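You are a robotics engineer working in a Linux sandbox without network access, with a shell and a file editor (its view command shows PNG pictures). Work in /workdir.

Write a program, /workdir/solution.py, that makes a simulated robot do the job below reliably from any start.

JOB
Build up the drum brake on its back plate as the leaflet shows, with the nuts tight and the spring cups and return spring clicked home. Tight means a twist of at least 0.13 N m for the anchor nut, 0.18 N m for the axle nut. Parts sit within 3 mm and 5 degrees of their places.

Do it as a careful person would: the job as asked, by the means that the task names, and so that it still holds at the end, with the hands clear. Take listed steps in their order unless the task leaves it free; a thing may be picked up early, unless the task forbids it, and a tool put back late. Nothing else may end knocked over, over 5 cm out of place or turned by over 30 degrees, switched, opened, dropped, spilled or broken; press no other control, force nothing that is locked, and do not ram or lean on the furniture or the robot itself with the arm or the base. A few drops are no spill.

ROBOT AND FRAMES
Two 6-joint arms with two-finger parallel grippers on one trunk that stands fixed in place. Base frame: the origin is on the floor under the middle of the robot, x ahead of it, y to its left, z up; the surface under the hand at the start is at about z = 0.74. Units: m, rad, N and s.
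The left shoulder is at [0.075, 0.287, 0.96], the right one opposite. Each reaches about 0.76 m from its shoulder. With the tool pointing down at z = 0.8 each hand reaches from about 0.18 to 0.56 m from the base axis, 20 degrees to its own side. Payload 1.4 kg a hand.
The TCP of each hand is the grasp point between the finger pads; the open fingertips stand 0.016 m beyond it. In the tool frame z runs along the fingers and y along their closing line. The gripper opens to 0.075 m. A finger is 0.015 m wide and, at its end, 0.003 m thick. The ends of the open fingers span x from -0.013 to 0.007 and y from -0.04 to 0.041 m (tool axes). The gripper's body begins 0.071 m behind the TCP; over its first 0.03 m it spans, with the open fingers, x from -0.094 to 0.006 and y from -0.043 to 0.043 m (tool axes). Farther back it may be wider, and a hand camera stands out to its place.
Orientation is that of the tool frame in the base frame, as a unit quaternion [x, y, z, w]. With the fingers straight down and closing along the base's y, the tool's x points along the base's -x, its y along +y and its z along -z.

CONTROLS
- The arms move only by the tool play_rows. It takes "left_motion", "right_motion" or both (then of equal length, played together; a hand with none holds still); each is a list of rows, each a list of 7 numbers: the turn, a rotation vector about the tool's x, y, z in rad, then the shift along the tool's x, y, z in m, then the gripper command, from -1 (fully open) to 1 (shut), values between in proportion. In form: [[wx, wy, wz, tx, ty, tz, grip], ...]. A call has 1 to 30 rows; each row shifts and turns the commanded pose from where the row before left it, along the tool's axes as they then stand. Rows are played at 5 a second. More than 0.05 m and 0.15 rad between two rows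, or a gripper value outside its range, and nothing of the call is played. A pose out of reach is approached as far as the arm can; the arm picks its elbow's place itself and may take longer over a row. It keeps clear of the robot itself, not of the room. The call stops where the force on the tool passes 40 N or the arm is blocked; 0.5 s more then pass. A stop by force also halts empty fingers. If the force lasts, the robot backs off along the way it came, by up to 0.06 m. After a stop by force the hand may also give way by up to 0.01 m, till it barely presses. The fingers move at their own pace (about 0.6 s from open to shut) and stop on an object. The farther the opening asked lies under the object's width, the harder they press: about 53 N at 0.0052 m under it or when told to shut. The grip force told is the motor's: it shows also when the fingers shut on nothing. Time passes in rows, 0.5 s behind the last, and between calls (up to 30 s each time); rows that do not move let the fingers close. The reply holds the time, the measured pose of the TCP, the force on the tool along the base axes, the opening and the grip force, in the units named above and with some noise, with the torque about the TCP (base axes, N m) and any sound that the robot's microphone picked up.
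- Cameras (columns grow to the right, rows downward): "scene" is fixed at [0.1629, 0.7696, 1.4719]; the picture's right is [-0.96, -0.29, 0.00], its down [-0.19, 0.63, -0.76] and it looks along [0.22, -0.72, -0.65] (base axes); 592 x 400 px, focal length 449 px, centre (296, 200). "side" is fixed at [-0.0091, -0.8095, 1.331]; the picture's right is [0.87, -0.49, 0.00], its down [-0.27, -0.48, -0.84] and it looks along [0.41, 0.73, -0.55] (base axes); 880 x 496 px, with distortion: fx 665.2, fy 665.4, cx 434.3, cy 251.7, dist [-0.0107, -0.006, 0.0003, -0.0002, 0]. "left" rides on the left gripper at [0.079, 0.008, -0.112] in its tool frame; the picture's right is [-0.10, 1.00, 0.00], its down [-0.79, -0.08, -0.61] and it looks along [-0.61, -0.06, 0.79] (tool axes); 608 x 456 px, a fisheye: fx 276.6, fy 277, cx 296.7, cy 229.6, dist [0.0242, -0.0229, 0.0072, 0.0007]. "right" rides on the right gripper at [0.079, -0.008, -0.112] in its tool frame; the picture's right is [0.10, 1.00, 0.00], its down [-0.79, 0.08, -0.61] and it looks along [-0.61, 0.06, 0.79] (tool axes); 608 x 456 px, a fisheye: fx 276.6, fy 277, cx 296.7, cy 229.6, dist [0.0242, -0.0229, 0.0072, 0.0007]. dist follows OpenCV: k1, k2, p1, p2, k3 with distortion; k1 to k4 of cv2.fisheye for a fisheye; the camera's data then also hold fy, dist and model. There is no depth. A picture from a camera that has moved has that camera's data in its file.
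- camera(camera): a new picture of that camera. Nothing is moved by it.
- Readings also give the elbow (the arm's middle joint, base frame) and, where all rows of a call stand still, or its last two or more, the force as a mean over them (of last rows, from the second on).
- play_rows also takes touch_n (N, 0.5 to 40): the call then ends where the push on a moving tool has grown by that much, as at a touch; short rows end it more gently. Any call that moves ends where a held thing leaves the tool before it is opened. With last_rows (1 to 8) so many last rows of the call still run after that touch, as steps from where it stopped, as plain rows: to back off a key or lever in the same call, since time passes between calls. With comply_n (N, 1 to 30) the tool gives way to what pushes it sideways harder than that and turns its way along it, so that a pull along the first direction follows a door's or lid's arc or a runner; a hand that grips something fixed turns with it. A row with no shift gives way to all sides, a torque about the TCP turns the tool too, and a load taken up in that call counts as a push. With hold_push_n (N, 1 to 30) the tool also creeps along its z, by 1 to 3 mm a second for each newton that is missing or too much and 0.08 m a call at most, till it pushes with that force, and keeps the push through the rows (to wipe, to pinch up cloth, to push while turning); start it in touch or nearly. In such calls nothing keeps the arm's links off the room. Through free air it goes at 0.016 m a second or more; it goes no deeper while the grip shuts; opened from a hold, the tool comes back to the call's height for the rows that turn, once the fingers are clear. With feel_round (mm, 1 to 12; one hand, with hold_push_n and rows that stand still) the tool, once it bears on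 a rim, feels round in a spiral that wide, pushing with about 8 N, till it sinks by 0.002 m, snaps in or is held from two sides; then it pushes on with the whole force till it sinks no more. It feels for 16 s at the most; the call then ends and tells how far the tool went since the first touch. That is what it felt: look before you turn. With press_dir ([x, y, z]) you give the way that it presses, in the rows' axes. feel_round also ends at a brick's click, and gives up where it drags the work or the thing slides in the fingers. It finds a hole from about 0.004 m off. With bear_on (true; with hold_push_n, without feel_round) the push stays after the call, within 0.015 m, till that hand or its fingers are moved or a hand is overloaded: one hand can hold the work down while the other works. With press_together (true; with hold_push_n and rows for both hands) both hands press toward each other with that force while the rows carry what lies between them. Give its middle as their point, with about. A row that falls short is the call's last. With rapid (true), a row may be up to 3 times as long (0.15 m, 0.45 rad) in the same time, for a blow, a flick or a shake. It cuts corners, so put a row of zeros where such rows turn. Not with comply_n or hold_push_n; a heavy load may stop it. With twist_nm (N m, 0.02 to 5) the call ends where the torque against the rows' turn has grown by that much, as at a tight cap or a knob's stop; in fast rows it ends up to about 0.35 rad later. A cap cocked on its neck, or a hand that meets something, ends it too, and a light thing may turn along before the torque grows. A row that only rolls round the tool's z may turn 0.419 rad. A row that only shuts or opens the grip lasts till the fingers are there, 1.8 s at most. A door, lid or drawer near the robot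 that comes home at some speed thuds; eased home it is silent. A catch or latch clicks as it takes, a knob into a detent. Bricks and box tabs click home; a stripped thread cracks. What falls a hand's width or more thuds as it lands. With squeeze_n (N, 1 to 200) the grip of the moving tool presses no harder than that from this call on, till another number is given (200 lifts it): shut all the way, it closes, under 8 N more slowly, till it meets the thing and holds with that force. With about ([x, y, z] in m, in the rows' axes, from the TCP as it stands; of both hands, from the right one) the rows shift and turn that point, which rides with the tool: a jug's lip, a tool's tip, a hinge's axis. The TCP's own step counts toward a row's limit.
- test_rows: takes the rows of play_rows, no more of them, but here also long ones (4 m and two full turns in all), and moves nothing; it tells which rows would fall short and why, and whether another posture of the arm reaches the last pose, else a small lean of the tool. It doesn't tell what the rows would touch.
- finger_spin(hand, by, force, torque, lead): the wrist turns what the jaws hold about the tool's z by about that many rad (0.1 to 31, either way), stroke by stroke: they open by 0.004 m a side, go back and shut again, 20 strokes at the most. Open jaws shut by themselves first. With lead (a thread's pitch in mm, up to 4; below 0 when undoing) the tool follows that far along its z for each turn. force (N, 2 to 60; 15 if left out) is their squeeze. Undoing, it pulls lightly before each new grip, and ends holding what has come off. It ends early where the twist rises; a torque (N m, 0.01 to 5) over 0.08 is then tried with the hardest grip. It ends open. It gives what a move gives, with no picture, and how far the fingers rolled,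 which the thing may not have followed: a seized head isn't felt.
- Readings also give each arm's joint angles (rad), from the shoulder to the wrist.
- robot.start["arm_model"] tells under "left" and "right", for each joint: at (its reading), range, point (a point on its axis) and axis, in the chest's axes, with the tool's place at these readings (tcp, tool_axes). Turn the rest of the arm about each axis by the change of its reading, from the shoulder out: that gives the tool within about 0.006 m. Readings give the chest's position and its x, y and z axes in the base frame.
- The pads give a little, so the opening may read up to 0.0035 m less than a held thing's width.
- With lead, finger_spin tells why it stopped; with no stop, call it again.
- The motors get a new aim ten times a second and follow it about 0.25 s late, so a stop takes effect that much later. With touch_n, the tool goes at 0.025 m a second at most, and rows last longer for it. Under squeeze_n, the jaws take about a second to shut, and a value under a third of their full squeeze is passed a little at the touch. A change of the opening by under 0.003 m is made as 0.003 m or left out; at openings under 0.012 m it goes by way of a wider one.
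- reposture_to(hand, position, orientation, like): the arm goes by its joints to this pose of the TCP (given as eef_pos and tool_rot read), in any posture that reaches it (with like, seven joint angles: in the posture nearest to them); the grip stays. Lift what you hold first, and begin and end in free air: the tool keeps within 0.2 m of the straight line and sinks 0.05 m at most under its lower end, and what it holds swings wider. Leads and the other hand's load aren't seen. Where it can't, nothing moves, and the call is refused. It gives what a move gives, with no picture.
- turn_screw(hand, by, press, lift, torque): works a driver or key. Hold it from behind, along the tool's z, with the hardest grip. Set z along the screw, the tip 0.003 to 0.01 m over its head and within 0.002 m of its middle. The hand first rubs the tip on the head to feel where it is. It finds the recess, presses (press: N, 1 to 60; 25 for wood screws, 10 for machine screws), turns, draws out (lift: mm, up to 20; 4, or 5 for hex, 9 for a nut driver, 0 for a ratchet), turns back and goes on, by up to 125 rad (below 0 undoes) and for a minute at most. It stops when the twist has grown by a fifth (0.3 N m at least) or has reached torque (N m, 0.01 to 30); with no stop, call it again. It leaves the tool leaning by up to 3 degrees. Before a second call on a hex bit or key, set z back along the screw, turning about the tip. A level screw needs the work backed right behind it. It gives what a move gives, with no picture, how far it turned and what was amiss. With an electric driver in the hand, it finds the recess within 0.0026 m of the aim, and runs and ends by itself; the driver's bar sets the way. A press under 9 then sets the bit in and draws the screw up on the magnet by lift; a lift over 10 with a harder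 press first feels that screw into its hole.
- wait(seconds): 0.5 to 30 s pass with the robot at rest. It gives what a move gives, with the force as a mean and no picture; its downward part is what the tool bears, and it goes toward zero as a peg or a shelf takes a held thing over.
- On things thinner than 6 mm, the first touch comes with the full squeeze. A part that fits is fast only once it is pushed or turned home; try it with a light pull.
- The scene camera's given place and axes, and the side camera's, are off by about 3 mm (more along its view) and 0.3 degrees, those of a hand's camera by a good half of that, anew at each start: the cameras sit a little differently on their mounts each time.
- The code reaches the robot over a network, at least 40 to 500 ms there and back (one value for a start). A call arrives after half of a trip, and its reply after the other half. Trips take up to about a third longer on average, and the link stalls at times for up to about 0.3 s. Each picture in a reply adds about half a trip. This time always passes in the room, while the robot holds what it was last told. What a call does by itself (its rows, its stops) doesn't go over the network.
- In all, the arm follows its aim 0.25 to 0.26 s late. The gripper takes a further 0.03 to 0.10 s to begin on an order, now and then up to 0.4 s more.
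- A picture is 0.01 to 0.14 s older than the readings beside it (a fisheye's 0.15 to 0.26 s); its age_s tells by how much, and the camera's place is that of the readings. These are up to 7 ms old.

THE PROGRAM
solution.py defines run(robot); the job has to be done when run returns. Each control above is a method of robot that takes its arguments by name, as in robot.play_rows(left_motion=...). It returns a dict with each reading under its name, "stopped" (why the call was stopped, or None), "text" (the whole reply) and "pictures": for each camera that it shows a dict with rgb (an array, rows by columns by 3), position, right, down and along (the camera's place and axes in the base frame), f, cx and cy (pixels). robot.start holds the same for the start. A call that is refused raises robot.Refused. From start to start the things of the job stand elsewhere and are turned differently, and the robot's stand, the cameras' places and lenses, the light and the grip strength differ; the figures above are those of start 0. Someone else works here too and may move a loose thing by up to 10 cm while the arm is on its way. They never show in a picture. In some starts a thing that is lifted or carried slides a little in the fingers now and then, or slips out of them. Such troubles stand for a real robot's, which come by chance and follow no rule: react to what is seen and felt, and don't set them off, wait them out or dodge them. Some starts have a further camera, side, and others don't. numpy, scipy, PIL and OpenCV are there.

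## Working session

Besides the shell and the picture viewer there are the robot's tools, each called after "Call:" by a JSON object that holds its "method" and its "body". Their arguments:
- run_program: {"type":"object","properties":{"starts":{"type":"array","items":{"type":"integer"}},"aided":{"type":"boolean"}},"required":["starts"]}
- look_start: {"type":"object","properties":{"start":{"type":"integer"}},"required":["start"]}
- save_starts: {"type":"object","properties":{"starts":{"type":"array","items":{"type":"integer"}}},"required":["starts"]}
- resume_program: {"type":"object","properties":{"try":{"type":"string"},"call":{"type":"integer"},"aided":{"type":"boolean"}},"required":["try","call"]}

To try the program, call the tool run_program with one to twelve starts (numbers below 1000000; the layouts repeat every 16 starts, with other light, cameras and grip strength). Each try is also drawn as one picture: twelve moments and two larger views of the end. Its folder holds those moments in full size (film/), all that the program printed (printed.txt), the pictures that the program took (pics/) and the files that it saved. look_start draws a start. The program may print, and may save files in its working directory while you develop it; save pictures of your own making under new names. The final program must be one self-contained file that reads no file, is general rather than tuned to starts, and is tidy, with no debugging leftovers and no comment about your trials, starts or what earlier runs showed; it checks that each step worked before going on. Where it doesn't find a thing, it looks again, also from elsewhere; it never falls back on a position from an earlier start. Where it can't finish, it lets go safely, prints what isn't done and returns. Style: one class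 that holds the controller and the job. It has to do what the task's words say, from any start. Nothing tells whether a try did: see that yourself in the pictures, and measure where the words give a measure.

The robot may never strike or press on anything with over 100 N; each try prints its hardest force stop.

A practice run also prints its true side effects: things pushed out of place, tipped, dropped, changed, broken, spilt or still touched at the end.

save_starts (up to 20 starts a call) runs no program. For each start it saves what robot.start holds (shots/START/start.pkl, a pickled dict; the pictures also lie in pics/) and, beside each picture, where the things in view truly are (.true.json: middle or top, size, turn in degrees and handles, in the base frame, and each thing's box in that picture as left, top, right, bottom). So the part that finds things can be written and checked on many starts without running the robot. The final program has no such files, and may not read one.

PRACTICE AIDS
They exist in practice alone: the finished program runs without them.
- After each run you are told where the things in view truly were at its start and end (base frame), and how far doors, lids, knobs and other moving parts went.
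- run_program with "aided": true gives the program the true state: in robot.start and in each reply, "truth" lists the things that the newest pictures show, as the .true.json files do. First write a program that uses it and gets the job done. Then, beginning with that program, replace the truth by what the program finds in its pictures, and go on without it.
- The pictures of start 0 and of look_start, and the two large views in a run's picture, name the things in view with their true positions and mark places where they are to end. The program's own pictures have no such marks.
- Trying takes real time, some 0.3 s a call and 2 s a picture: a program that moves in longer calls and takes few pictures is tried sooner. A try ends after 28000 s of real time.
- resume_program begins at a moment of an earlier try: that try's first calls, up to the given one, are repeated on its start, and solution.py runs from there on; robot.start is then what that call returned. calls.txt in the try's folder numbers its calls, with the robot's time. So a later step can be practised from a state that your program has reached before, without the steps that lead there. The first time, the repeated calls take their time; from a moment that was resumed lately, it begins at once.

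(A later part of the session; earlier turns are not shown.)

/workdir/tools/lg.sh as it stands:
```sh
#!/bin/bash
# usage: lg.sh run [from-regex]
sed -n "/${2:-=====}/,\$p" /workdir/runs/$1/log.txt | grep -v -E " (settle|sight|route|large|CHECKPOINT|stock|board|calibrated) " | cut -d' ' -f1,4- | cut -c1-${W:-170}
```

```bash
cd /workdir && cat src/65_stock.py tools/runs.py tools/dev.py tools/ed.py tmp/t35.py tmp/t40.py tools/fake.py
```

```text
    # ------------------------------------------------------------------ keeping stock

    def lacking(self):
        """The kinds of which not all are mounted yet."""
        return [kind for kind, traits in KINDS.items() if sum(part.kind == kind for part in self.mounted) < traits.count]

    def take_stock(self, views):
        """Lists the loose parts that views of the whole table show."""
        self.loose, maps = [], self.edge_maps(views)
        fits = [fit for kind in LARGE if kind in self.lacking()
                for fit in (self.find_return_spring(views) if kind == "return spring" else self.find_large(kind, views, maps))]
        for fit in sorted(fits, key=lambda fit: -fit.score):
            taken = any(fit.kind == part.kind or self.overlap(fit, part) for part in self.loose)
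            if fit.score > 0.2 and not taken:
                fit.odds = {fit.kind: fit.score}
                self.loose.append(fit)
        self.add_small(views, self.blobs(views, self.obstacles())[:32])
        for part in self.loose:  #dev
            self.note("stock", part.kind, self.middle(part), np.arccos(min(1, part.pose[2, 2])) / DEG, {k: round(float(v), 2) for k, v in part.odds.items()})  #dev

    def overlap(self, body, other):
        """Whether two fits claim the same room."""
        points = self.carry(body.pose, body.shape.balls[::3, :3])
        return np.mean(self.distance([other], points) < 3 * MM) > 0.35

    def add_small(self, views, blobs):
        """Adds what lies at each blob to the loose parts, with the odds of its being each kind."""
        for _, spot in blobs:
            rivals = self.find_small(views, spot, self.small_kinds()) if self.distance(self.loose, spot[None])[0] > 5 * MM else []
            for rival in rivals:
                rival.score -= np.clip(abs(self.lowest(rival) - self.lowest(self.grounded(rival))) / MM - 5, 0, 10) * 0.02
            if rivals:
                best = max(rivals, key=lambda rival: rival.score)
                best.odds = {rival.kind: rival.score for rival in sorted(rivals, key=lambda rival: rival.score)}
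                if best.score > 0.08 and not any(self.overlap(best, part) for part in self.loose):
                    self.loose.append(best)
            if sum(view.fields is not None for view in views) > 8:
                self.forget_fields(views)

    def close_view(self, hand, body, side):
        """A close picture of a body, taken from one side of the line from the shoulder."""
        point, size = self.middle(body), np.linalg.norm(body.shape.high - body.shape.low)
        turns, tilts, backs, depths = (grid.ravel() for grid in np.meshgrid(
            np.arange(-10, 61, 10) * DEG, np.arange(0, 46, 5) * DEG, (0.02, 0.04), np.array([0.04, 0.06, 0.09]) + 0.25 * size))
        axes = self.tool_turn(np.arctan2(*(point - hand.shoulder)[1::-1]) + side * turns, tilts)
        poses = self.frames(point - np.einsum("nij,nj->ni", axes, np.c_[backs + 0.1 * size, 0 * backs, depths]), axes)
        eyes, others = self.carry(hand.mount, np.zeros(3)) @ np.swapaxes(axes, 1, 2) + poses[:, :3, 3], self.obstacles(body)
        costs = self.strain(hand, poses, hand.opening, self.obstacles()) + self.strain(hand, self.frame(-UP * 0.012) @ poses, hand.opening, self.obstacles())
        costs += np.linalg.norm(eyes - point, axis=1) * 12 + np.abs(turns - 40 * DEG)
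        for index in np.argsort(costs)[:np.isfinite(costs).sum()]:
            if self.hidden(others, self.carry(body.pose, body.shape.balls[::9, :3]) + UP * 3 * MM, eyes[index]).mean() < 0.15:
                self.travel(hand, poses[index], exact=False)
                return [self.look(hand)]
        return []

    def inspect(self, part):
        """Takes a close look at a listed part from two sides, and lists instead what is there."""
        hand = min(self.hands, key=lambda hand: np.linalg.norm(hand.shoulder - self.middle(part)))
        self.park(self.other(hand))
        self.tag = "inspect " + part.kind  #dev
        hand.opening = FULL_OPENING
        return self.examine(part, [view for side in SIDES for view in self.close_view(hand, part, side)])

    def examine(self, part, views):
        """Replaces a listed part by what close views show at its place."""
        point = self.middle(part)
        self.loose = [other for other in self.loose if other is not part and (
            other.seen or other.kind in LARGE or np.linalg.norm(self.middle(other) - point) > 0.02)]
        if not views:
            return []
        rivals = self.large_rivals(part, views) if part.kind in LARGE else []
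        if part.kind == "camshaft" or not any(rival.score > 0.25 for rival in rivals):
            near = [(np.linalg.norm(spot - point) * 10 - odd, spot) for odd, spot in self.blobs(views, self.obstacles())
                    if np.linalg.norm((spot - point)[:2]) < 0.035]
            rivals += self.small_rivals(part, views, min(near, key=lambda entry: entry[0], default=(0, point))[1])
        rivals.sort(key=lambda rival: -rival.score)
        found = [rival for rival in rivals[:1] if rival.score > 0.22]
        for other in found:
            other.seen, other.odds = True, {other.kind: 1.0}
            other.rivals = " ".join("%s/%.0f:%.2f" % (r.kind, np.arccos(np.clip(r.pose[2, 2], -1, 1)) / DEG, r.score) for r in rivals[1:4])  #dev
            self.note("inspected", other.kind, self.middle(other), np.arccos(min(1, other.pose[2, 2])) / DEG, other.score, other.rivals)  #dev
        self.loose += found
        self.forget_fields(views)
        return found

    def grounded(self, body):
        """The body, set down on what is under it; flat parts may lie on the boards' stands."""
        points, flat = self.middle(body)[None], body.kind in ("link", "washer")
        if flat or "shoe" in body.kind:
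            points = self.carry(body.pose, body.shape.balls[::3, :3]) * 0.85 + points * 0.15
        floor = np.percentile(self.floor_under(points, [self.plate, *self.boards], flat), 88)
        return self.body(body.kind, self.frame(UP * (floor - self.lowest(body))) @ body.pose)

    def fit_apart(self, body, views, tilt, rise=1.3 * MM):
        """A body fitted to each view by itself, at the mean of the fits; it scores less where they disagree."""
        fits, others = [], self.obstacles()
        yaw = 0.15 if KINDS[body.kind].order or abs(body.pose[2, 2]) < 0.99 else 0
        for view in views:
            fits.append(self.body(body.kind, (fits[-1] if fits else body).pose.copy()))
            self.snap(fits[-1], view, 0.006)
            self.refine(fits[-1], [view], 3 * MM, rise, tilt, yaw, (3, 2, 1.2, 0.8), others)
        middles, weights = np.array([self.middle(fit) for fit in fits]), [max(fit.score, 0.05) ** 2 for fit in fits]
        turn = Rotation.from_matrix([fit.pose[:3, :3] for fit in fits]).mean(weights).as_matrix()
        mean = self.body(body.kind, self.frame(middles.mean(0) - turn @ body.shape.centre, turn))
        mean.score = np.mean([fit.score for fit in fits]) - 0.02 * max(np.linalg.norm(np.ptp(middles, axis=0)) / MM - 3.5, 0)
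        return mean

    def large_rivals(self, part, views):
        """Close fits of a large part and of what it may have been mistaken for, lying level or as it was seen."""
        if part.kind == "return spring":
            return self.find_return_spring(views)[:1]
        trials, rivals = [part], []
        if "shoe" in part.kind:
            trials.append(self.body("left shoe" if part.kind == "right shoe" else "right shoe", part.pose @ self.frame(turn=(0, 0, np.pi))))
        for trial in trials:
            level = self.grounded(self.settled(trial, self.resting(trial.kind, trial.pose[:3, :3])[0]))
            rivals += [self.fit_apart(level, views, 0), self.fit_apart(trial, views, 0.05, 3 * MM)]
            rivals[-1].score -= 0.05
        return rivals

    def small_rivals(self, part, views, spot):
        """Close fits of the small parts that may lie at a spot, at rest or else leaning on something."""
        colours = {self.colour_near(view, spot) for view in views}
        kinds = [kind for kind in self.small_kinds() if KINDS[kind].colour in colours]
        rivals = []
        for tilts in (None, (25, 55, 125, 155)):
            if not any(rival.score > 0.36 for rival in rivals):
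                for order in (views, views[::-1])[:len(views)]:
                    for guess in self.guesses(order[0], spot, kinds, tilts):
                        rivals.append(self.fit_apart(guess, order, 0.25, 3 * MM) if tilts else self.fit_apart(guess, order, 0))
                        rivals[-1].score -= 0.06 * bool(tilts)
        return rivals

    def small_kinds(self):
        return [kind for kind in self.lacking() if kind not in LARGE or kind == "camshaft"]

    def fetch(self, kind, place):
        """Finds a loose part of a kind and makes sure of it from close by; looks over the table again if need be."""
        for patience in (2, 4, 8):
            for _ in range(patience):
                likely = [part for part in self.loose if kind in part.odds]
                if not likely:
                    break
                part = max(likely, key=lambda part: part.odds[kind] + 0.2 * (part.kind == kind)
                           - 0.3 * np.linalg.norm(self.middle(part) - place.pose[:3, 3]) + 0.2 * abs(part.pose[2, 2]))
                for found in [part] if part.seen else self.inspect(part):
                    if found.kind == kind:
                        return found
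            if patience < 8:
                self.take_stock(self.resurvey())
        return None

    def resurvey(self):
        for hand in self.hands:
            self.park(hand)
        self.tag = "resurvey"  #dev
        views = self.survey()
        self.move_both([self.stance(hand, *PARKED) for hand in self.hands])
        self.anchor(views)
        return views
import sys; sys.path.insert(0,'/workdir/tools')
from dev import *
M=load(); R=M.Record; MM=1e-3; DEG=np.pi/180
class Stub:
    def __init__(s): s.start=pickle.load(open('/workdir/shots/0/start.pkl','rb'))
class Job(M.BrakeBuilder):
    def note(s,*a):
        if s.verbose: print(*[np.round(x,3) if isinstance(x,(float,np.ndarray,np.floating)) else x for x in a])
    def keep(s,v): pass
    verbose=False
_sh=None
def loadrun(run,repose=True,only=None,tail=False):
    global _sh
    if _sh is not None: Job.make_shapes=lambda s:_sh
    J=Job(Stub()); _sh=J.shapes; st=pickle.load(open(run+'/state.pkl','rb')); J.plate.pose=st['plate']; J.plate_guess=st['plate'][:3,3].copy(); H={h.name:h for h in J.hands}
    for n,h in H.items(): h.model,h.mount=st['hands'][n]
    J.sightings=[R(**{**x,'hand':H[x['hand']]}) for x in st['sightings']]
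    V=[]; T={}; J.boards=[J.body(*b) for b in st.get('boards',[])]
    F=sorted([f for f in glob.glob(run+'/pics/*.png') if f.endswith(('left.png','right.png')) and not os.path.basename(f).startswith('000')],key=lambda f:int(os.path.basename(f).split('_')[0]))
    for k,f in zip(st['kept'],F[len(F)-len(st['kept']):] if tail else F):
        assert k['hand'] in f; f=[f]
        if only and not only(k): continue
        v=J.make_view(pic(f[0])); v.__dict__.update(k); v.hand=H[k['hand']]; v.lit=v.free.copy(); J.mask_gripper(v); v.f=f[0]
        if repose: J.repose(v)
        V.append(v); t=k['truth']
        for t in (t['things'] if isinstance(t,dict) else t or []): T[t['name'],tuple(t['centre'])]=t
    return J,V,list(T.values())
def zoom(J,v,c,half,px=300,gamma=0.8):
    # perspective crop looking at point c, up = world z
    d=c-v.pose[:3,3]; d/=np.linalg.norm(d); r=np.cross(d,[0,0,1]); r/=np.linalg.norm(r); u=np.cross(d,r); a=np.linspace(-half,half,px); A,B=np.meshgrid(a,a)
    im=J.sample(v.rgb,J.project(v,c+A[...,None]*r+B[...,None]*u),cv2.INTER_CUBIC)[:,:,::-1]
    return (255*(im/255.)**gamma).astype(np.uint8)
def ortho(J,v,pose,x0,x1,y0,y1,z=0,ppm=4,grid=10,gamma=0.8):
    # top view in the frame 'pose' (mm); x up, y left
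    xs=np.arange(x1,x0,-1/ppm); ys=np.arange(y1,y0,-1/ppm); Y,X=np.meshgrid(ys,xs)
    im=J.sample(v.rgb,J.project(v,J.carry(pose,np.stack([X,Y,0*X+z],-1)*MM)),cv2.INTER_CUBIC)[:,:,::-1]
    im=(255*(im/255.)**gamma).astype(np.uint8).copy()
    if grid:
        for x in range(int(np.ceil(x0/grid))*grid,int(x1)+1,grid):
            for y in range(int(np.ceil(y0/grid))*grid,int(y1)+1,grid):
                cv2.circle(im,(int(round((y1-y)*ppm)),int(round((x1-x)*ppm))),2 if x%50==0 and y%50==0 else 1,(0,255,255),-1)
            if x%(2*grid)==0: cv2.putText(im,str(x),(0,int((x1-x)*ppm)+4),0,.4,(0,0,255),1)
        for y in range(int(np.ceil(y0/grid))*grid,int(y1)+1,grid):
            if y%(2*grid)==0: cv2.putText(im,str(y),(int((y1-y)*ppm)-10,10),0,.4,(0,0,255),1)
    return im
def withfound(s,only=lambda k:k['tag']=='survey'):
    J,V,T=loadrun('runs/009_start%d'%s,only=only); f=pickle.load(open('tmp/found%d.pkl'%s,'rb'))
    J.boards=[J.body(*b) for b in f['boards']]; J.loose=[J.body(*b[:2]) for b in f['B'][:5]]
    for h,m in zip(J.hands,f['models']): h.model=m
    for v in V: J.repose(v)
    for v,p in zip([v for v in V if v.tag=='survey'],f['poses']): v.pose=p
    return J,V,T
import sys,glob,os,pickle,json
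sys.path.insert(0,'/workdir/tools')
import numpy as np, cv2
from montage import montage
np.set_printoptions(precision=3,suppress=True,linewidth=200)
def source():
    fs=sorted(glob.glob('/workdir/src/[0-9]*.py')); return ''.join(open(f).read() for f in fs)
def load():
    import types; p='/tmp/sol_mod_%d.py'%os.getpid(); open(p,'w').write(source()); m=types.ModuleType('sol_mod'); sys.modules['sol_mod']=m
    exec(compile(source(),p,'exec'),m.__dict__); return m
def pic(path):
    c=json.load(open(path.replace('.png','.json'))); c['rgb']=cv2.imread(path)[:,:,::-1].copy(); return c
def overlay(J,view,bodies,others=(),s=3,crop=None,gamma=0.8,size=None):
    e=J.visible_edges(view,bodies,others)
    if crop is None:
        if len(e.pixels)==0: crop=(0,0,608,300)
        elif size: c=((e.pixels.min(0)+e.pixels.max(0))/2).astype(int); crop=(max(0,c[0]-size//2),max(0,c[1]-size//2),max(0,c[0]-size//2)+size,max(0,c[1]-size//2)+size)
        else: a=np.maximum(e.pixels.min(0)-10,0).astype(int); b=(e.pixels.max(0)+10).astype(int); crop=(*a,*b)
    im=view.rgb[crop[1]:crop[3],crop[0]:crop[2],::-1]; im=(255*(im/255.)**gamma).astype(np.uint8)
    im=cv2.resize(im,None,fx=s,fy=s,interpolation=cv2.INTER_CUBIC)
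    if len(e.pixels):
        sup=J.edge_support(view,e)[0]
        for p,k in zip(e.pixels,sup):
            q=((p-crop[:2]+0.5)*s-0.5); cv2.circle(im,tuple(np.round(q*16).astype(int)),12,(0,255,0) if k>0.4 else (0,0,255),-1,cv2.LINE_AA,4)
    return im
def sub(f,a,b):
    f='/workdir/'+f; s=open(f).read(); assert s.count(a)>=1,(f,a); open(f,'w').write(s.replace(a,b))
def method(f,name,text):
    # replace a whole method (with decorator) by text
    import re
    f='/workdir/'+f; s=open(f).read(); m=re.search(r'(    @staticmethod\n)?    def %s\(.*?\n(?=\n    (?:def |@|# ---)|\n*\Z)'%name,s,re.S); assert m,name
    t=text.strip('\n'); open(f,'w').write(s[:m.start()]+t+'\n'+s[m.end():] if t else s[:m.start()]+s[m.end()+1:])
# offline test of inspections
import sys; sys.path.insert(0,'/workdir/tools')
from runs import *
import time
NAME={'anchor bush':'anchor bush','left trailer brakeshoe':'left shoe','right trailer brakeshoe':'right shoe','cam roller':'roller','blue steady spring':'steady spring','flanged cam bush':'cam bush','brake camshaft':'camshaft','anchor link':'link','alloy hub':'hub','black axle washer':'washer','spring cup':'cup','anchor nut':'anchor nut'}
def pairs(run):
    J,V,T=loadrun(run,repose=False,only=lambda k:(k['tag'] or '').startswith('inspect')); G=[]
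    for v in V:
        if G and len(G[-1])==1 and G[-1][0].tag==v.tag and v.n-G[-1][0].n<=3: G[-1].append(v)
        else: G.append([v])
    return J,G
def truths(vs):
    T={}
    for v in vs:
        t=v.truth
        for x in (t['things'] if isinstance(t,dict) else t or []): T[x['name'],tuple(np.round(x['centre'],2))]=x
    return list(T.values())
if __name__=='__main__':
    ims=[]
    for run in sys.argv[1:]:
        J,G=pairs('runs/'+run)
        for vs in G:
            v=vs[0]; J.mounted=[J.body(*b) for b in v.mounted]; J.loose=[J.body(*b[:2]) for b in v.loose]
            aim=lambda b:sum(np.linalg.norm(J.project(w,J.middle(b))-[300,235]) for w in vs)
            part=min([b for b in J.loose if b.kind==v.tag[8:]],key=aim); t0=time.time()
            found=J.examine(part,vs); T=truths(vs); out=''
            for f in found[:1]:
                t=min(T,key=lambda t:np.linalg.norm(t['centre']-J.middle(f)),default=None); d=(J.middle(f)-t['centre'])/MM if t else np.full(3,99)
                out='%-13s %.2f tilt %3.0f '%(f.kind,f.score,np.arccos(np.clip(f.pose[2,2],-1,1))/DEG)+('%s %s t%s dz %.1f'%('ok ' if NAME[t['name']]==f.kind else 'BAD',NAME[t['name']],t.get('tilt'),d[2]) if np.linalg.norm(d)<25 else '-')+' '+str(getattr(f,'rivals',''))
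            print(run[4:],v.n,'%-13s ->'%part.kind,out,'%.1fs'%(time.time()-t0))
            b=found[0] if found else part
            if os.environ.get('SHOW') and (os.environ['SHOW']=='all' or str(v.n) in os.environ['SHOW'].split()):
                for w in vs:
                    im=overlay(J,w,[b],s=2,gamma=.7) if b.kind in M.LARGE else overlay(J,w,[b],s=3,size=66,gamma=.7); im=cv2.resize(im,(200,200)); cv2.putText(im,str(v.n),(2,12),0,.45,(255,0,0),1); ims.append(im)
    if ims:
        ims+=[ims[0]*0]*(-len(ims)%6); cv2.imwrite('tmp/m.png',np.vstack([np.hstack(ims[i:i+6]) for i in range(0,len(ims),6)]))
# dry run of the mounting code from a checkpoint with a kinematic stand-in
import sys; sys.path.insert(0,'/workdir/tools')
from fake import *
g={}; exec(open('/workdir/solution.py').read(),g); os.makedirs('/workdir/tmp/fake',exist_ok=True); os.chdir('/workdir/tmp/fake')
D=g['Dev']; import types
D.sight_plate=lambda *a,**k:None; D.resight=lambda *a:True; D.sight_held=lambda *a:.3
def shut(s,h,w,squeeze=0): s.set_opening(h,w); return True
D.shut=shut; D.inspect=lambda s,p:[p]; D.refine=lambda s,b,*a:(setattr(b,'amount',0),b)[1]; D.wiggle0=D.wiggle; D.wiggle=lambda s,h,p,f:(s.wiggle0(h,p,f)[0]*[0,0,1],0)
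s=D(Fake(10)); s.restore('015_start10',56)
for h in s.hands: h.command=h.joints
s.loose.append(s.laid('camshaft',np.eye(3),np.array([.53,.2]),.752)); s.loose[-1].odds={'camshaft':1}
for i,p in enumerate(s.places()):
    s.note('=====',i,p.kind); t=s.reply['time_s']; import time; t0=time.process_time()
    (g['nut'](s,p,1) if 'nut' in p.kind else g['simple'](s,p)); print(p.kind,round(s.reply['time_s']-t),round(time.process_time()-t0),flush=True)
# kinematic stand-in robot that checks row limits; pictures come from a saved start
import sys; sys.path.insert(0,'/workdir/tools')
from dev import *; import base
class Fake:
    class Refused(Exception): pass
    def __init__(s,n):
        s.start=pickle.load(open('/workdir/shots/%d/start.pkl'%n,'rb')); s.t=0; s.n=n
        s.P={h:[np.array(s.start[h+'_eef_pos']),base.Rot.from_quat(s.start[h+'_tool_rot']).as_matrix(),.075] for h in('left','right')}
    def play_rows(s,**kw):
        for h in s.P:
            rows=kw.get(h+'_motion',[]); assert len(rows)<=30
            for r in rows:
                r=np.array(r); assert np.linalg.norm(r[:3])<.15 and np.linalg.norm(r[3:6])<.05,r
                p,R,_=s.P[h]; s.P[h]=[p+R@r[3:6],R@base.Rot.from_rotvec(r[:3]).as_matrix(),(1-r[6])/2*.075]; assert base.ik(h,*s.P[h][:2]) is not None,s.P[h]
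        s.t+=max(len(kw.get(h+'_motion',[])) for h in s.P)*.2+.8
        out=dict(stopped=None,text='',time_s=s.t)
        for h,(p,R,w) in s.P.items(): out.update({h+'_eef_pos':p,h+'_tool_rot':base.Rot.from_matrix(R).as_quat(),h+'_grip_width':w,h+'_contact_force':[0,0,0],h+'_wrist_torque':[0,0,0],h+'_finger_force':0})
        return out
    def camera(s,camera): return dict(pictures=s.start['pictures'],truth=json.load(open('/workdir/shots/%d/pics/000_%s.true.json'%(s.n,camera))))
if __name__=='__main__':
    g={}; exec(open('/workdir/solution.py').read(),g); os.makedirs('/workdir/tmp/fake',exist_ok=True); os.chdir('/workdir/tmp/fake')
    g['Dev'].sight_plate=lambda *a,**k:None; g['Dev'].calibrate_arms=lambda *a:None
    g['run'](Fake(int(sys.argv[1])))
```

```bash
cd /workdir && ls runs | tail -20; W=200 tools/lg.sh 016_start22 '===== 9' | head -70
```

```text
010_start0
010_start1
011_start0
011_start17
012_start0
012_start21
013_start1
013_start10
013_start15
013_start6
014_start1
014_start5
015_start10
015_start15
015_start4
015_start6
016_start22
016_start26
016_start27
016_start31
123 ===== 9 anchor nut
128 inspected anchor nut [0.5557 0.3674 0.7448] 8.54e-07 0.51 anchor nut/0:0.51 cup/180:0.28 cup/180:0.28
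128 plan anchor nut ('left', np.float64(0.63), -5) False
130 resight anchor nut 0.463 [1.39 0.67 -0.47]
134 shut left 16.8 15.9 56.1
136 held anchor nut 0.273 61.5 [0.71 -0.34 -0.12 -0.07 0.31 -0.03]
136 swings 5.31 [(-138, 180, np.float64(0.49)), (-113, 120, np.float64(0.65)), (-83, 60, np.float64(1.22))]
139 held anchor nut 0.107 62.8 [0.27 -0.22 0.50 0.01 0.57 0.03]
139 offset [1.67 0.25 10.55]
142 held anchor nut 0.132 62.8 [0.27 -0.25 0.55 0.00 0.74 0.00]
142 offset [-0.31 1.25 4.11]
147 touched [-2.97 -2.74 -0.20] [0.7425 0.6698 -0]
148 swept [1.08 1.00 -3.10]
149 lowered [1.04 1.58 8.69] 5
150 held anchor nut 0.177 56.3 [0.61 -0.47 0.58 -0.05 0.46 0.02]
150 seen [1.03 0.76 7.97]
150   TRUE anchor nut [3.39 -5.47 7.03] 0 None
155 wiggled [0.13 0.44 8.01] 3.63 [1.05 0.97 -0.25] [-1.21 -1.86 0.08] [-0.6091 0.9482 0.1135] [0.7664 -0.0514 0.0638]
157 stroke 0 True lag 0.0 w 15.9 [-2.33 -2.35 15.98] dz -0.6 [0.14 -0.06 0] [-1.50 -1.10 1.80]
160   TRUE anchor nut [3.39 -5.47 7.03] 0 None
160   nut seen 0.354 [-0.05 -0.12 9.14]
166 shut left 15.9 16.1 56.5
168 stroke 1 True lag 1.0 w 16.1 [-1.71 -2.54 15.00] dz -0.7 [0.1 0.01 0.04] [0.90 -1.20 2.30]
171   TRUE anchor nut [3.39 -5.47 6.03] 0 None
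171   nut seen 0.4 [-0.01 0.07 8.53]
175 shut left 15.9 16.1 55.8
177 stroke 2 True lag 0.3 w 16.1 [-0.29 -0.78 13.50] dz -0.7 [0.1 0.07 0.05] [0.80 -1.60 1.10]
180   TRUE anchor nut [3.39 -5.47 5.03] 0 None
180   nut seen 0.462 [0.08 -0.04 7.95]
184 shut left 15.9 15.9 55.9
186 stroke 3 True lag 0.7 w 15.9 [-0.94 -1.21 17.41] dz -0.8 [0.06 0.07 0.07] [-1.00 0.30 2.40]
189   TRUE anchor nut [3.39 -5.47 4.03] 0 None
189   nut seen 0.427 [-0.04 0.07 7.20]
193 shut left 15.9 16.1 56.1
195 stroke 4 True lag 0.6 w 15.9 [-0.73 -1.17 14.05] dz -0.0 [0.15 0.1 -0.01] [0.30 0.10 2.30]
198   TRUE anchor nut [3.39 -5.47 4.03] 0 None
198   nut seen 0.407 [0.05 0.10 6.47]
202 shut left 15.9 16.1 56.4
204 stroke 5 True lag 0.8 w 16.1 [1.25 0.19 9.97] dz -0.2 [0.05 0.01 0.05] [1.70 -1.70 1.70]
207   TRUE anchor nut [3.39 -5.47 3.03] 0 None
207   nut seen 0.415 [0.01 0.28 5.74]
211 shut left 15.9 16.1 56.8
213 stroke 6 True lag 0.6 w 15.9 [0.12 -0.24 13.46] dz -0.4 [0.06 0.01 0.03] [-1.00 1.30 1.50]
216   TRUE anchor nut [3.39 -5.47 2.03] 0 None
216   nut seen 0.333 [0.20 0.15 5.31]
221 shut left 15.9 16.1 55.4
223 stroke 7 True lag 0.4 w 16.1 [0.99 0.29 8.40] dz -0.1 [0.13 0.08 0.03] [1.10 -0.70 -0.10]
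226   TRUE anchor nut [3.39 -5.47 1.03] 0 None
226   nut seen 0.42 [0.09 0.33 4.30]
230 shut left 15.9 16.1 55.8
232 stroke 8 True lag 0.9 w 16.1 [0.92 0.40 12.75] dz -0.1 [0.08 0.04 0.05] [0.20 -0.10 2.30]
235   TRUE anchor nut [3.39 -5.47 1.03] 0 None
235   nut seen 0.391 [0.11 0.14 3.69]
239 shut left 15.9 15.9 56
241 stroke 9 True lag 0.8 w 15.9 [-0.33 -0.34 11.50] dz -0.6 [0.07 0.07 0.03] [0.40 -0.70 2.10]
244   TRUE anchor nut [3.39 -5.47 0.03] 0 None
244   nut seen 0.408 [0.10 -0.20 3.30]
248 shut left 15.9 16.1 56.1
250 stroke 10 True lag 0.5 w 15.9 [-0.07 -0.68 10.25] dz -0.5 [0.01 -0.08 0.04] [0.80 -1.70 2.40]
253   TRUE anchor nut [3.39 -5.47 -0.97] 0 None
253   nut seen 0.384 [0.11 0.80 1.81]
257 shut left 15.9 16.1 56.3
259 stroke 11 True lag 1.5 w 16.1 [-0.15 0.21 9.14] dz -0.2 [0.02 0.05 0.18] [-0.10 0.00 2.60]
262   TRUE anchor nut [3.39 -5.47 -1.97] 0 None
262   nut seen 0.393 [-0.2291 0.9067 0.1551]
267 shut left 15.9 16.1 55.9
269 stopped stopped in row 5 (left hand): the held thing left the tool; the commanded pose is now the measured one
269 stroke 12 False lag 0.8 w 0.0 [-2.09 7.37 -3.76] dz -10.7 [0.05 0 0.05] [1.40 -2.20 0.00]
272   nut seen 0.0229 [0.33 0.01 -1.59]
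275 ===== 18 axle nut
```

```bash
cd /workdir && W=160 tools/lg.sh 016_start26 | grep -v -E "TRUE" | head -120
```

```text
58 ===== 0 anchor bush
62 inspected anchor bush [0.4076 -0.0338 0.7499] 0 0.383 anchor bush/0:0.38 cam bush/180:0.17 cam bush/180:0.17
62 plan anchor bush ('right', np.float64(0.09), -5) False
68 resight anchor bush 0.194 [-3.18 1.78 0.41]
71 shut right 17 16 57.9
73 held anchor bush 0.204 57.9 [-0.13 -0.02 -0.70 -0.07 -1.95 0.00]
76 held anchor bush 0.222 56.5 [0.26 0.29 -0.32 0.12 -1.45 -0.02]
76 offset [1.24 -0.17 11.90]
78 held anchor bush 0.212 57.1 [0.20 0.32 -0.12 0.08 -1.23 -0.02]
78 offset [-0.26 1.27 6.05]
80 touched [-2.96 -2.93 -0.85] [0.721 0.6929 -0]
81 swept [8.05 4.98 -0.82]
82 lowered [9.97 9.97 24.33] 24
87 wiggled [13.93 13.70 28.55] 29.8 [12.15 9.61 2.23] [-5.56 -3.62 -0.80] [-11.85 9.19 -1.19] [5.27 -15.18 -0.25]
89 held anchor bush 0.265 53.8 [0.26 0.22 -0.58 0.09 -1.53 -0.02]
93 touched [-3.66 3.78 -2.53] [0.6929 -0.721 0]
94 swept [-2.37 -1.51 -17.22]
95 lowered [-3.44 -1.95 10.46] 24
100 wiggled [-3.64 -2.01 3.34] 3.77 [0.65 1.60 -2.68] [-0.66 -1.94 -0.93] [-0.90 0.78 3.22] [0.9091 -0.4314 0.3895]
101 lowered [-4.20 -0.58 3.18] 0
101 PUT anchor bush True
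105 check anchor bush 0.131 63.3 [0.2653 -0.4207 -0.6575] [-0.0005 0.0144 -0]
105 ===== 1 anchor bush
109 inspected anchor bush [0.599 -0.3353 0.7619] 0 0.423 anchor bush/0:0.42 cam bush/180:0.19 cam bush/180:0.19
109 plan anchor bush ('right', np.float64(0.06), -15) False
114 resight anchor bush 0.475 [2.75 1.39 0.44]
118 shut right 17 16 57.9
120 held anchor bush 0.425 58.6 [1.67 -0.04 0.42 -0.02 -0.68 0.01]
122 held anchor bush 0.607 58.4 [1.62 0.03 0.53 -0.05 0.40 0.01]
122 offset [-0.15 -1.86 11.15]
125 held anchor bush 0.566 58.4 [1.94 0.04 0.05 -0.05 0.74 0.01]
125 offset [-0.66 0.81 5.62]
127 touched [-4.36 -0.84 -1.04] [0.9707 0.2402 -0]
128 swept [-0.53 0.67 -14.31]
129 lowered [-0.90 1.92 22.08] 24
134 wiggled [0.08 0.57 20.11] 2.63 [1.13 -0.05 -0.79] [-1.48 -0.39 0.41] [0.15 1.05 1.15] [0.198 -0.6131 -0.7636]
135 lowered [0.0301 0.8541 -0.389] 0
135 PUT anchor bush True
139 check anchor bush 0.368 67 [-0.303 -0.2057 -0.7371] [-0.0024 -0.0056 -0]
139 ===== 2 cam bush
144 inspected cam bush [0.4414 0.2683 0.764] 2.09e-06 0.382 cam bush/0:0.38 cam bush/180:0.17 cam bush/180:0.17
144 plan cam bush ('right', np.float64(0.42), -55) False
150 resight cam bush 0.111 [-0.03 7.31 1.89]
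155 inspected cam bush [0.4412 0.2674 0.7631] 0 0.379 cam bush/0:0.38 cam bush/180:0.18 cam bush/180:0.17
155 plan cam bush ('right', np.float64(0.6), -55) False
160 resight cam bush 0.123 [0.94 7.71 2.79]
165 inspected cam bush [0.4419 0.2679 0.7635] 0 0.362 cam bush/0:0.36 cam bush/180:0.19 cam bush/180:0.19
165 plan cam bush ('right', np.float64(0.48), -55) False
172 resight cam bush 0.181 [-0.18 7.07 2.40]
176 shut right 28 26.6 57.8
178 held cam bush 0.217 113 [-1.82 0.07 -1.43 -0.02 2.14 0.04]
183 held cam bush 0.372 112 [-2.42 -0.06 -2.62 -0.12 1.96 0.21]
183 offset [-1.02 -0.33 15.00]
186 held cam bush 0.263 110 [-1.29 -0.17 -3.09 0.03 -1.04 -0.03]
186 offset [1.09 0.52 7.00]
189 touched [1.37 3.85 -10.44] [-0.2785 -0.9604 0]
190 swept [0.64 3.84 -11.71]
191 lowered [0.20 4.25 6.70] 8
196 wiggled [0.86 4.26 5.86] 0.997 [0.2754 0.3276 0.2458] [-0.3667 -0.1151 0.5126] [-0.327 -0.4376 -0.2399] [0.4184 0.2252 -0.5184]
196 PUT cam bush True
200 check cam bush 0.153 124 [-0.119 0.2459 0.2735] [0.0136 -0.048 0]
200 ===== 3 left shoe
205 inspected left shoe [0.605 0.2541 0.7696] 1.21e-06 0.425 left shoe/1:0.38 right shoe/0:0.29 right shoe/1:0.25
205 plan left shoe ('left', np.float64(0.03), -25) False
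208 resight left shoe 0.439 [0.0126 -0.1172 0.4222]
212 shut left 7.5 8 58.6
214 held left shoe 0.362 665 [-0.25 -0.07 0.21 0.92 0.38 -0.44]
219 held left shoe 0.327 664 [-0.38 0.12 0.05 0.96 0.52 -0.32]
219 offset [0.12 1.37 10.90]
221 held left shoe 0.328 663 [-0.34 0.08 0.05 0.99 0.51 -0.34]
221 offset [0.63 0.51 5.85]
224 touched [-0.94 4.20 0.34] [-0.00 -1.00 -0.00]
225 swept [-1.38 -0.27 -22.05]
226 lowered [-1.60 -0.47 2.61] 13
231 wiggled [-0.24 -0.74 1.29] 4.37 [2.29 0.02 2.73] [-1.74 -0.21 -0.07] [0.33 2.19 -1.26] [-0.88 -2.00 -1.41]
232 lowered [-0.44 -2.30 -0.28] 0
232 PUT left shoe True
235 stirred [-0.42 -1.83 -0.50]
240 check left shoe 0.463 635 [0.55 -0.79 1.09] [-0.9807 0.1411 0.2615]
240 ===== 4 right shoe
245 inspected right shoe [0.6044 -0.4173 0.7708] 0 0.475 right shoe/1:0.44 left shoe/0:0.36 left shoe/1:0.33
245 plan right shoe ('right', np.float64(0.02), -20) False
250 resight right shoe 0.422 [-0.324 0.7007 0.0965]
256 shut right 7.5 8.6 57.9
258 held right shoe 0.374 630 [-0.04 -0.46 0.26 -0.79 0.11 0.48]
264 held right shoe 0.33 629 [0.09 -0.13 1.23 -0.88 -0.12 0.81]
264 offset [-0.43 0.55 9.06]
266 held right shoe 0.323 628 [0.11 -0.18 1.14 -0.88 -0.08 0.81]
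266 offset [0.29 0.09 7.52]
270 touched [-0.46 -5.65 -0.81] [0.00 1.00 0.00]
271 swept [-0.73 0.96 -13.53]
272 lowered [-0.89 1.65 5.88] 13
277 wiggled [0.44 1.11 4.99] 3.92 [1.89 -0.68 1.78] [-1.56 1.17 1.24] [0.08 1.18 -0.95] [-0.41 -1.68 -2.08]
278 lowered [0.29 -1.53 -0.94] 0
278 PUT right shoe True
281 stirred [0.80 1.24 -1.46]
286 check right shoe 0.436 718 [-1.79 1.31 0.45] [0.41 0.27 1.02]
286 ===== 5 camshaft
290 inspected washer [0.4361 -0.2903 0.7651] 1.21e-06 0.515 washer/0:0.51 cup/180:0.21 cup/180:0.21
295 inspected roller [0.7576 0.3372 0.7508] 90 0.414 roller/90:0.41 anchor nut/90:0.40 cup/90:0.37
333 inspected washer [0.4359 -0.2909 0.765] 1.21e-06 0.512 washer/0:0.51 cup/180:0.21 cup/0:0.14
366 inspected roller [0.7486 0.1276 0.7524] 90 0.257 cup/90:0.19 cup/33:0.15 anchor nut/36:0.13
371 inspected washer [0.4359 -0.2903 0.765] 0 0.52 washer/0:0.51 cup/180:0.21 cup/180:0.21
376 NO PART camshaft
376 ===== 6 roller
376 plan roller None False
376 NO PART roller
376 ===== 7 roller
376 plan roller None False
376 NO PART roller
376 ===== 8 link
380 inspected link [0.4615 0.1362 0.7618] 0 0.477 link/1:0.47
380 plan link ('left', np.float64(0.26), -30) False
382 resight link 0.572 [-0.46 -1.09 0.93]
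385 shut left 24 31.6 57.3
391 inspected link [0.461 0.1362 0.7647] 1.13 0.49 link/0:0.49
391 plan link ('left', np.float64(0.21), -30) False
393 resight link 0.571 [0.46 1.27 -1.24]
397 shut left 24 22.8 58.1
399 held link 0.461 136 [-1.55 -0.18 0.98 0.33 -0.00 -0.14]
```

```bash
cd /workdir && for r in 016_start26 016_start31 016_start27; do echo $r; W=160 tools/lg.sh $r '===== 9' | grep -v -E "TRUE|shut" | grep -E "stroke|nut seen|=====|stopped" | tail -14; done; grep -n -A4 "^#269 \|^#259 " runs/016_start22/replies.txt | cut -c1-400
```

```text
016_start26
506   nut seen 0.296 [0.07 -0.02 5.07]
512 stroke 6 True lag 1.3 w 16.0 [-0.89 1.73 7.33] dz -0.7 [-0.16 -0.09 0.01] [-0.4 0.6 0.5]
515   nut seen 0.223 [0.02 -0.13 4.92]
521 stroke 7 True lag 1.4 w 16.0 [-1.17 2.71 10.16] dz -1.7 [0.06 0 0.05] [0.50 0.40 1.90]
524   nut seen 0.304 [0.12 0.01 4.00]
530 stroke 8 True lag 1.2 w 16.0 [1.65 -2.57 10.09] dz -0.9 [0.06 -0.18 0.06] [1.20 -0.60 1.30]
533   nut seen 0.231 [0.21 -0.07 3.50]
539 stroke 9 True lag 1.5 w 16.0 [-0.65 1.71 9.15] dz -1.6 [0.02 -0.13 0.08] [-1.30 0.40 -0.10]
542   nut seen 0.221 [-0.03 0.12 3.08]
548 stroke 10 True lag 1.3 w 16.0 [0.28 -1.25 7.51] dz -1.0 [0.04 -0.18 0.06] [-2.30 -0.20 0.30]
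551   nut seen 0.238 [0.26 0.22 2.10]
556 stopped stopped in row 12 (right hand): the held thing left the tool; the commanded pose is now the measured one
556 stroke 11 False lag 124.0 w 0.0 [10.02 13.24 12.83] dz 6.4 [-0.03 -0.02 -0.04] [0.7 0.6 0.3]
559   nut seen 0.356 [0.16 -0.19 1.15]
016_start31
016_start27
612:#259 play_rows {'left_motion': 5}
613-time_s: 679.4
614-left joints allow a turn about the tool's z of: [0.524, -3.665]
615-#260 play_rows {'left_motion': [[-0.0062352, -0.0007588, -0.0078527, 5.9e-06, 0.0013939, -0.0024793, 1.0], [-0.0062298, -0.0008006, -0.00785, -6.9e-06, 0.0013914, -0.0024803, 1.0], [-0.006224, -0.0008424, -0.0078474, -1.97e-05, 0.0013887, -0.0024812, 1.0]]}
616-time_s: 680.6
--
639:#269 play_rows {'left_motion': 5}
640-time_s: 704.9
641-left joints allow a turn about the tool's z of: [0.524, -3.665]
642-stopped in row 5 (left hand): the held thing left the tool; the commanded pose is now the measured one
643-#270 play_rows {'left_motion': [[0.0, 0.0, 0.0, 0.0, 0.0, 0.0, 1.0], [0.0, 0.0, 0.0, 0.0, 0.0, 0.0, 1.0], [0.0, 0.0, 0.0, 0.0, 0.0, 0.0, 1.0]]}
```

```bash
cd /workdir && ls runs/016_start22 | head -30; cat runs/016_start22/printed.txt | tail -30 | cut -c1-300; sed -n 265,275p runs/016_start22/calls.txt | cut -c1-250
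```

```text
calls.txt
ck123.pkl
ck142.pkl
ck155.pkl
ck272.pkl
ck275.pkl
ck293.pkl
ck303.pkl
ck524.pkl
ck55.pkl
film
film.png
log.txt
pics
printed.txt
replies.txt
solution.py
state.pkl
265 695.1 s play_rows
266 696.0 s play_rows
267 697.0 s play_rows
268 703.6 s play_rows
269 704.9 s play_rows
270 706.1 s play_rows
271 707.0 s play_rows
272 707.1 s camera
273 708.0 s play_rows
274 710.6 s play_rows
275 710.7 s camera
```

```bash
cd /workdir && cat exp/ins2.py | head -30; cat tmp/t25.py; free -m; du -sh runs; df -h . | tail -1
```

```text
def experiment(s):
    s.tag='survey'; V=s.get_bearings(); s.find_boards(V,s.edge_maps(V)); s.take_stock(V); V=None; s.checkpoint()
    x=s.plate.pose[0,3]; y=s.plate.pose[1,3]; target=(5 if y<0 else 20) if x<.48 else 35 if x<.57 else 45
    p=next(s.places()); rng=np.random.default_rng(target)
    for attempt in range(3):
        part=s.fetch(p.kind,p); picks=[k for k in s.picks(part) if abs(np.arcsin(k.pose[2,0])/DEG+target)<3 or abs(np.arcsin(k.pose[2,0])/DEG-target)<3]
        pick=s.direct_pick(part,picks,p); h=pick.hand
        if s.take(part,pick): break
    s.sight_held(h,s.look(h)); _,seat,drop=s.best_mount(h,h.grip,pick.width,p,s.obstacles())
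    s.tag='lineup'; s.line_up(h,p,seat); s.checkpoint(place=p)
    seat=s.seat_for(h,p,s.tool_pose(h)); foot=s.carry(h.grip,p.foot); c=s.carry(seat,p.foot); centre=np.zeros(3); L=[]
    head=(seat@s.inverse(h.grip))[:3,0]*[-1,-1,0]; head/=np.linalg.norm(head); side=np.cross(UP,head)
    def pose(shift,turn=(0,0,0)): return s.frame(c+UP*p.depth+centre+shift,turn)@s.frame(-c)@seat@s.inverse(h.grip)
    def q(shift,turn=(0,0,0),F=(0,0,0)):
        j=s.aim_for(h,s.solve(h,pose(shift,turn))); return j+s.strain_for(h,j,foot,np.array(F,float))
    def off(): return s.carry(s.tool_pose(h),foot)-c-UP*p.depth-centre
    def down(e,turn=(0,0,0)):
        s.settle(h,pose(e+UP*5*MM,turn),3*MM); o=off()-e
        return [q(e+UP*z*MM,turn) for z in (4,3,2,1,0,-1,-2,-2)],o
    def dith(rows,a=1.3): return s.shaken(np.array(rows),a,a)
    found=False
    for trial in range(32):
        v=trial%4; e=np.r_[rng.normal(0,1.2*MM,2),0]*found; log=[]; t0=s.reply['time_s']
        for call in range(3):
            if v==0:
                pre,o=down(e) if call==0 else ([],0); n=28-len(pre); k=np.arange(n); a=k*.55+call*2; r=(k/n*(3+call) if call!=1 else (1-k/n)*4)*MM
                s.play((h,dith(pre+[q(e+[r[i]*np.cos(a[i]),r[i]*np.sin(a[i]),-MM],F=(0,0,-3)) for i in k])))
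            if v==1:
                if call==0: pre,o=down(e); s.play((h,dith(pre)))
                rows=[]; lead=np.sign(q(e-UP*MM)-q(e))*PLAY*[0,1,1,0,0,0]
import sys,time; sys.path.insert(0,'/workdir/tools')
from runs import *
s=int(sys.argv[1]); J,V,T=withfound(s); J.verbose=False; t=time.time(); J.take_stock(V); print('stock',time.time()-t)
for p in J.loose: print(p.kind,(J.middle(p)/MM).round(),round(np.arccos(min(1,p.pose[2,2]))/DEG),{k:round(float(v),2) for k,v in p.odds.items()})
pickle.dump([(b.kind,b.pose,b.odds) for b in J.loose],open('tmp/stock%d.pkl'%s,'wb'))
for p in J.places():
    c=[b for b in J.loose if b.kind==p.kind]
    if c:
        b=max(c,key=lambda b:b.score); J.level(b); t=time.time()
        for d in range(4):
            pick,seat=J.plan(b,p,d)
            if pick: break
        print(p.kind,d,pick and (pick.hand.name,round(pick.width/MM),round(np.arccos(-pick.pose[2,2])/DEG),round(pick.strain,2),round(J.least,2)),None if seat is None else (seat[:3,3].round(3),round(np.arccos(min(1,seat[2,2]))/DEG)),'%.1fs'%(time.time()-t)); J.loose=[x for x in J.loose if x is not b]
    J.mounted.append(J.body(p.kind,p.pose))
               total        used        free      shared  buff/cache   available
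Mem:            3987         293        3761          13         113        3693
Swap:              0           0           0
965M	runs
/dev/vda        252G  2.7G   79G   4% /
```

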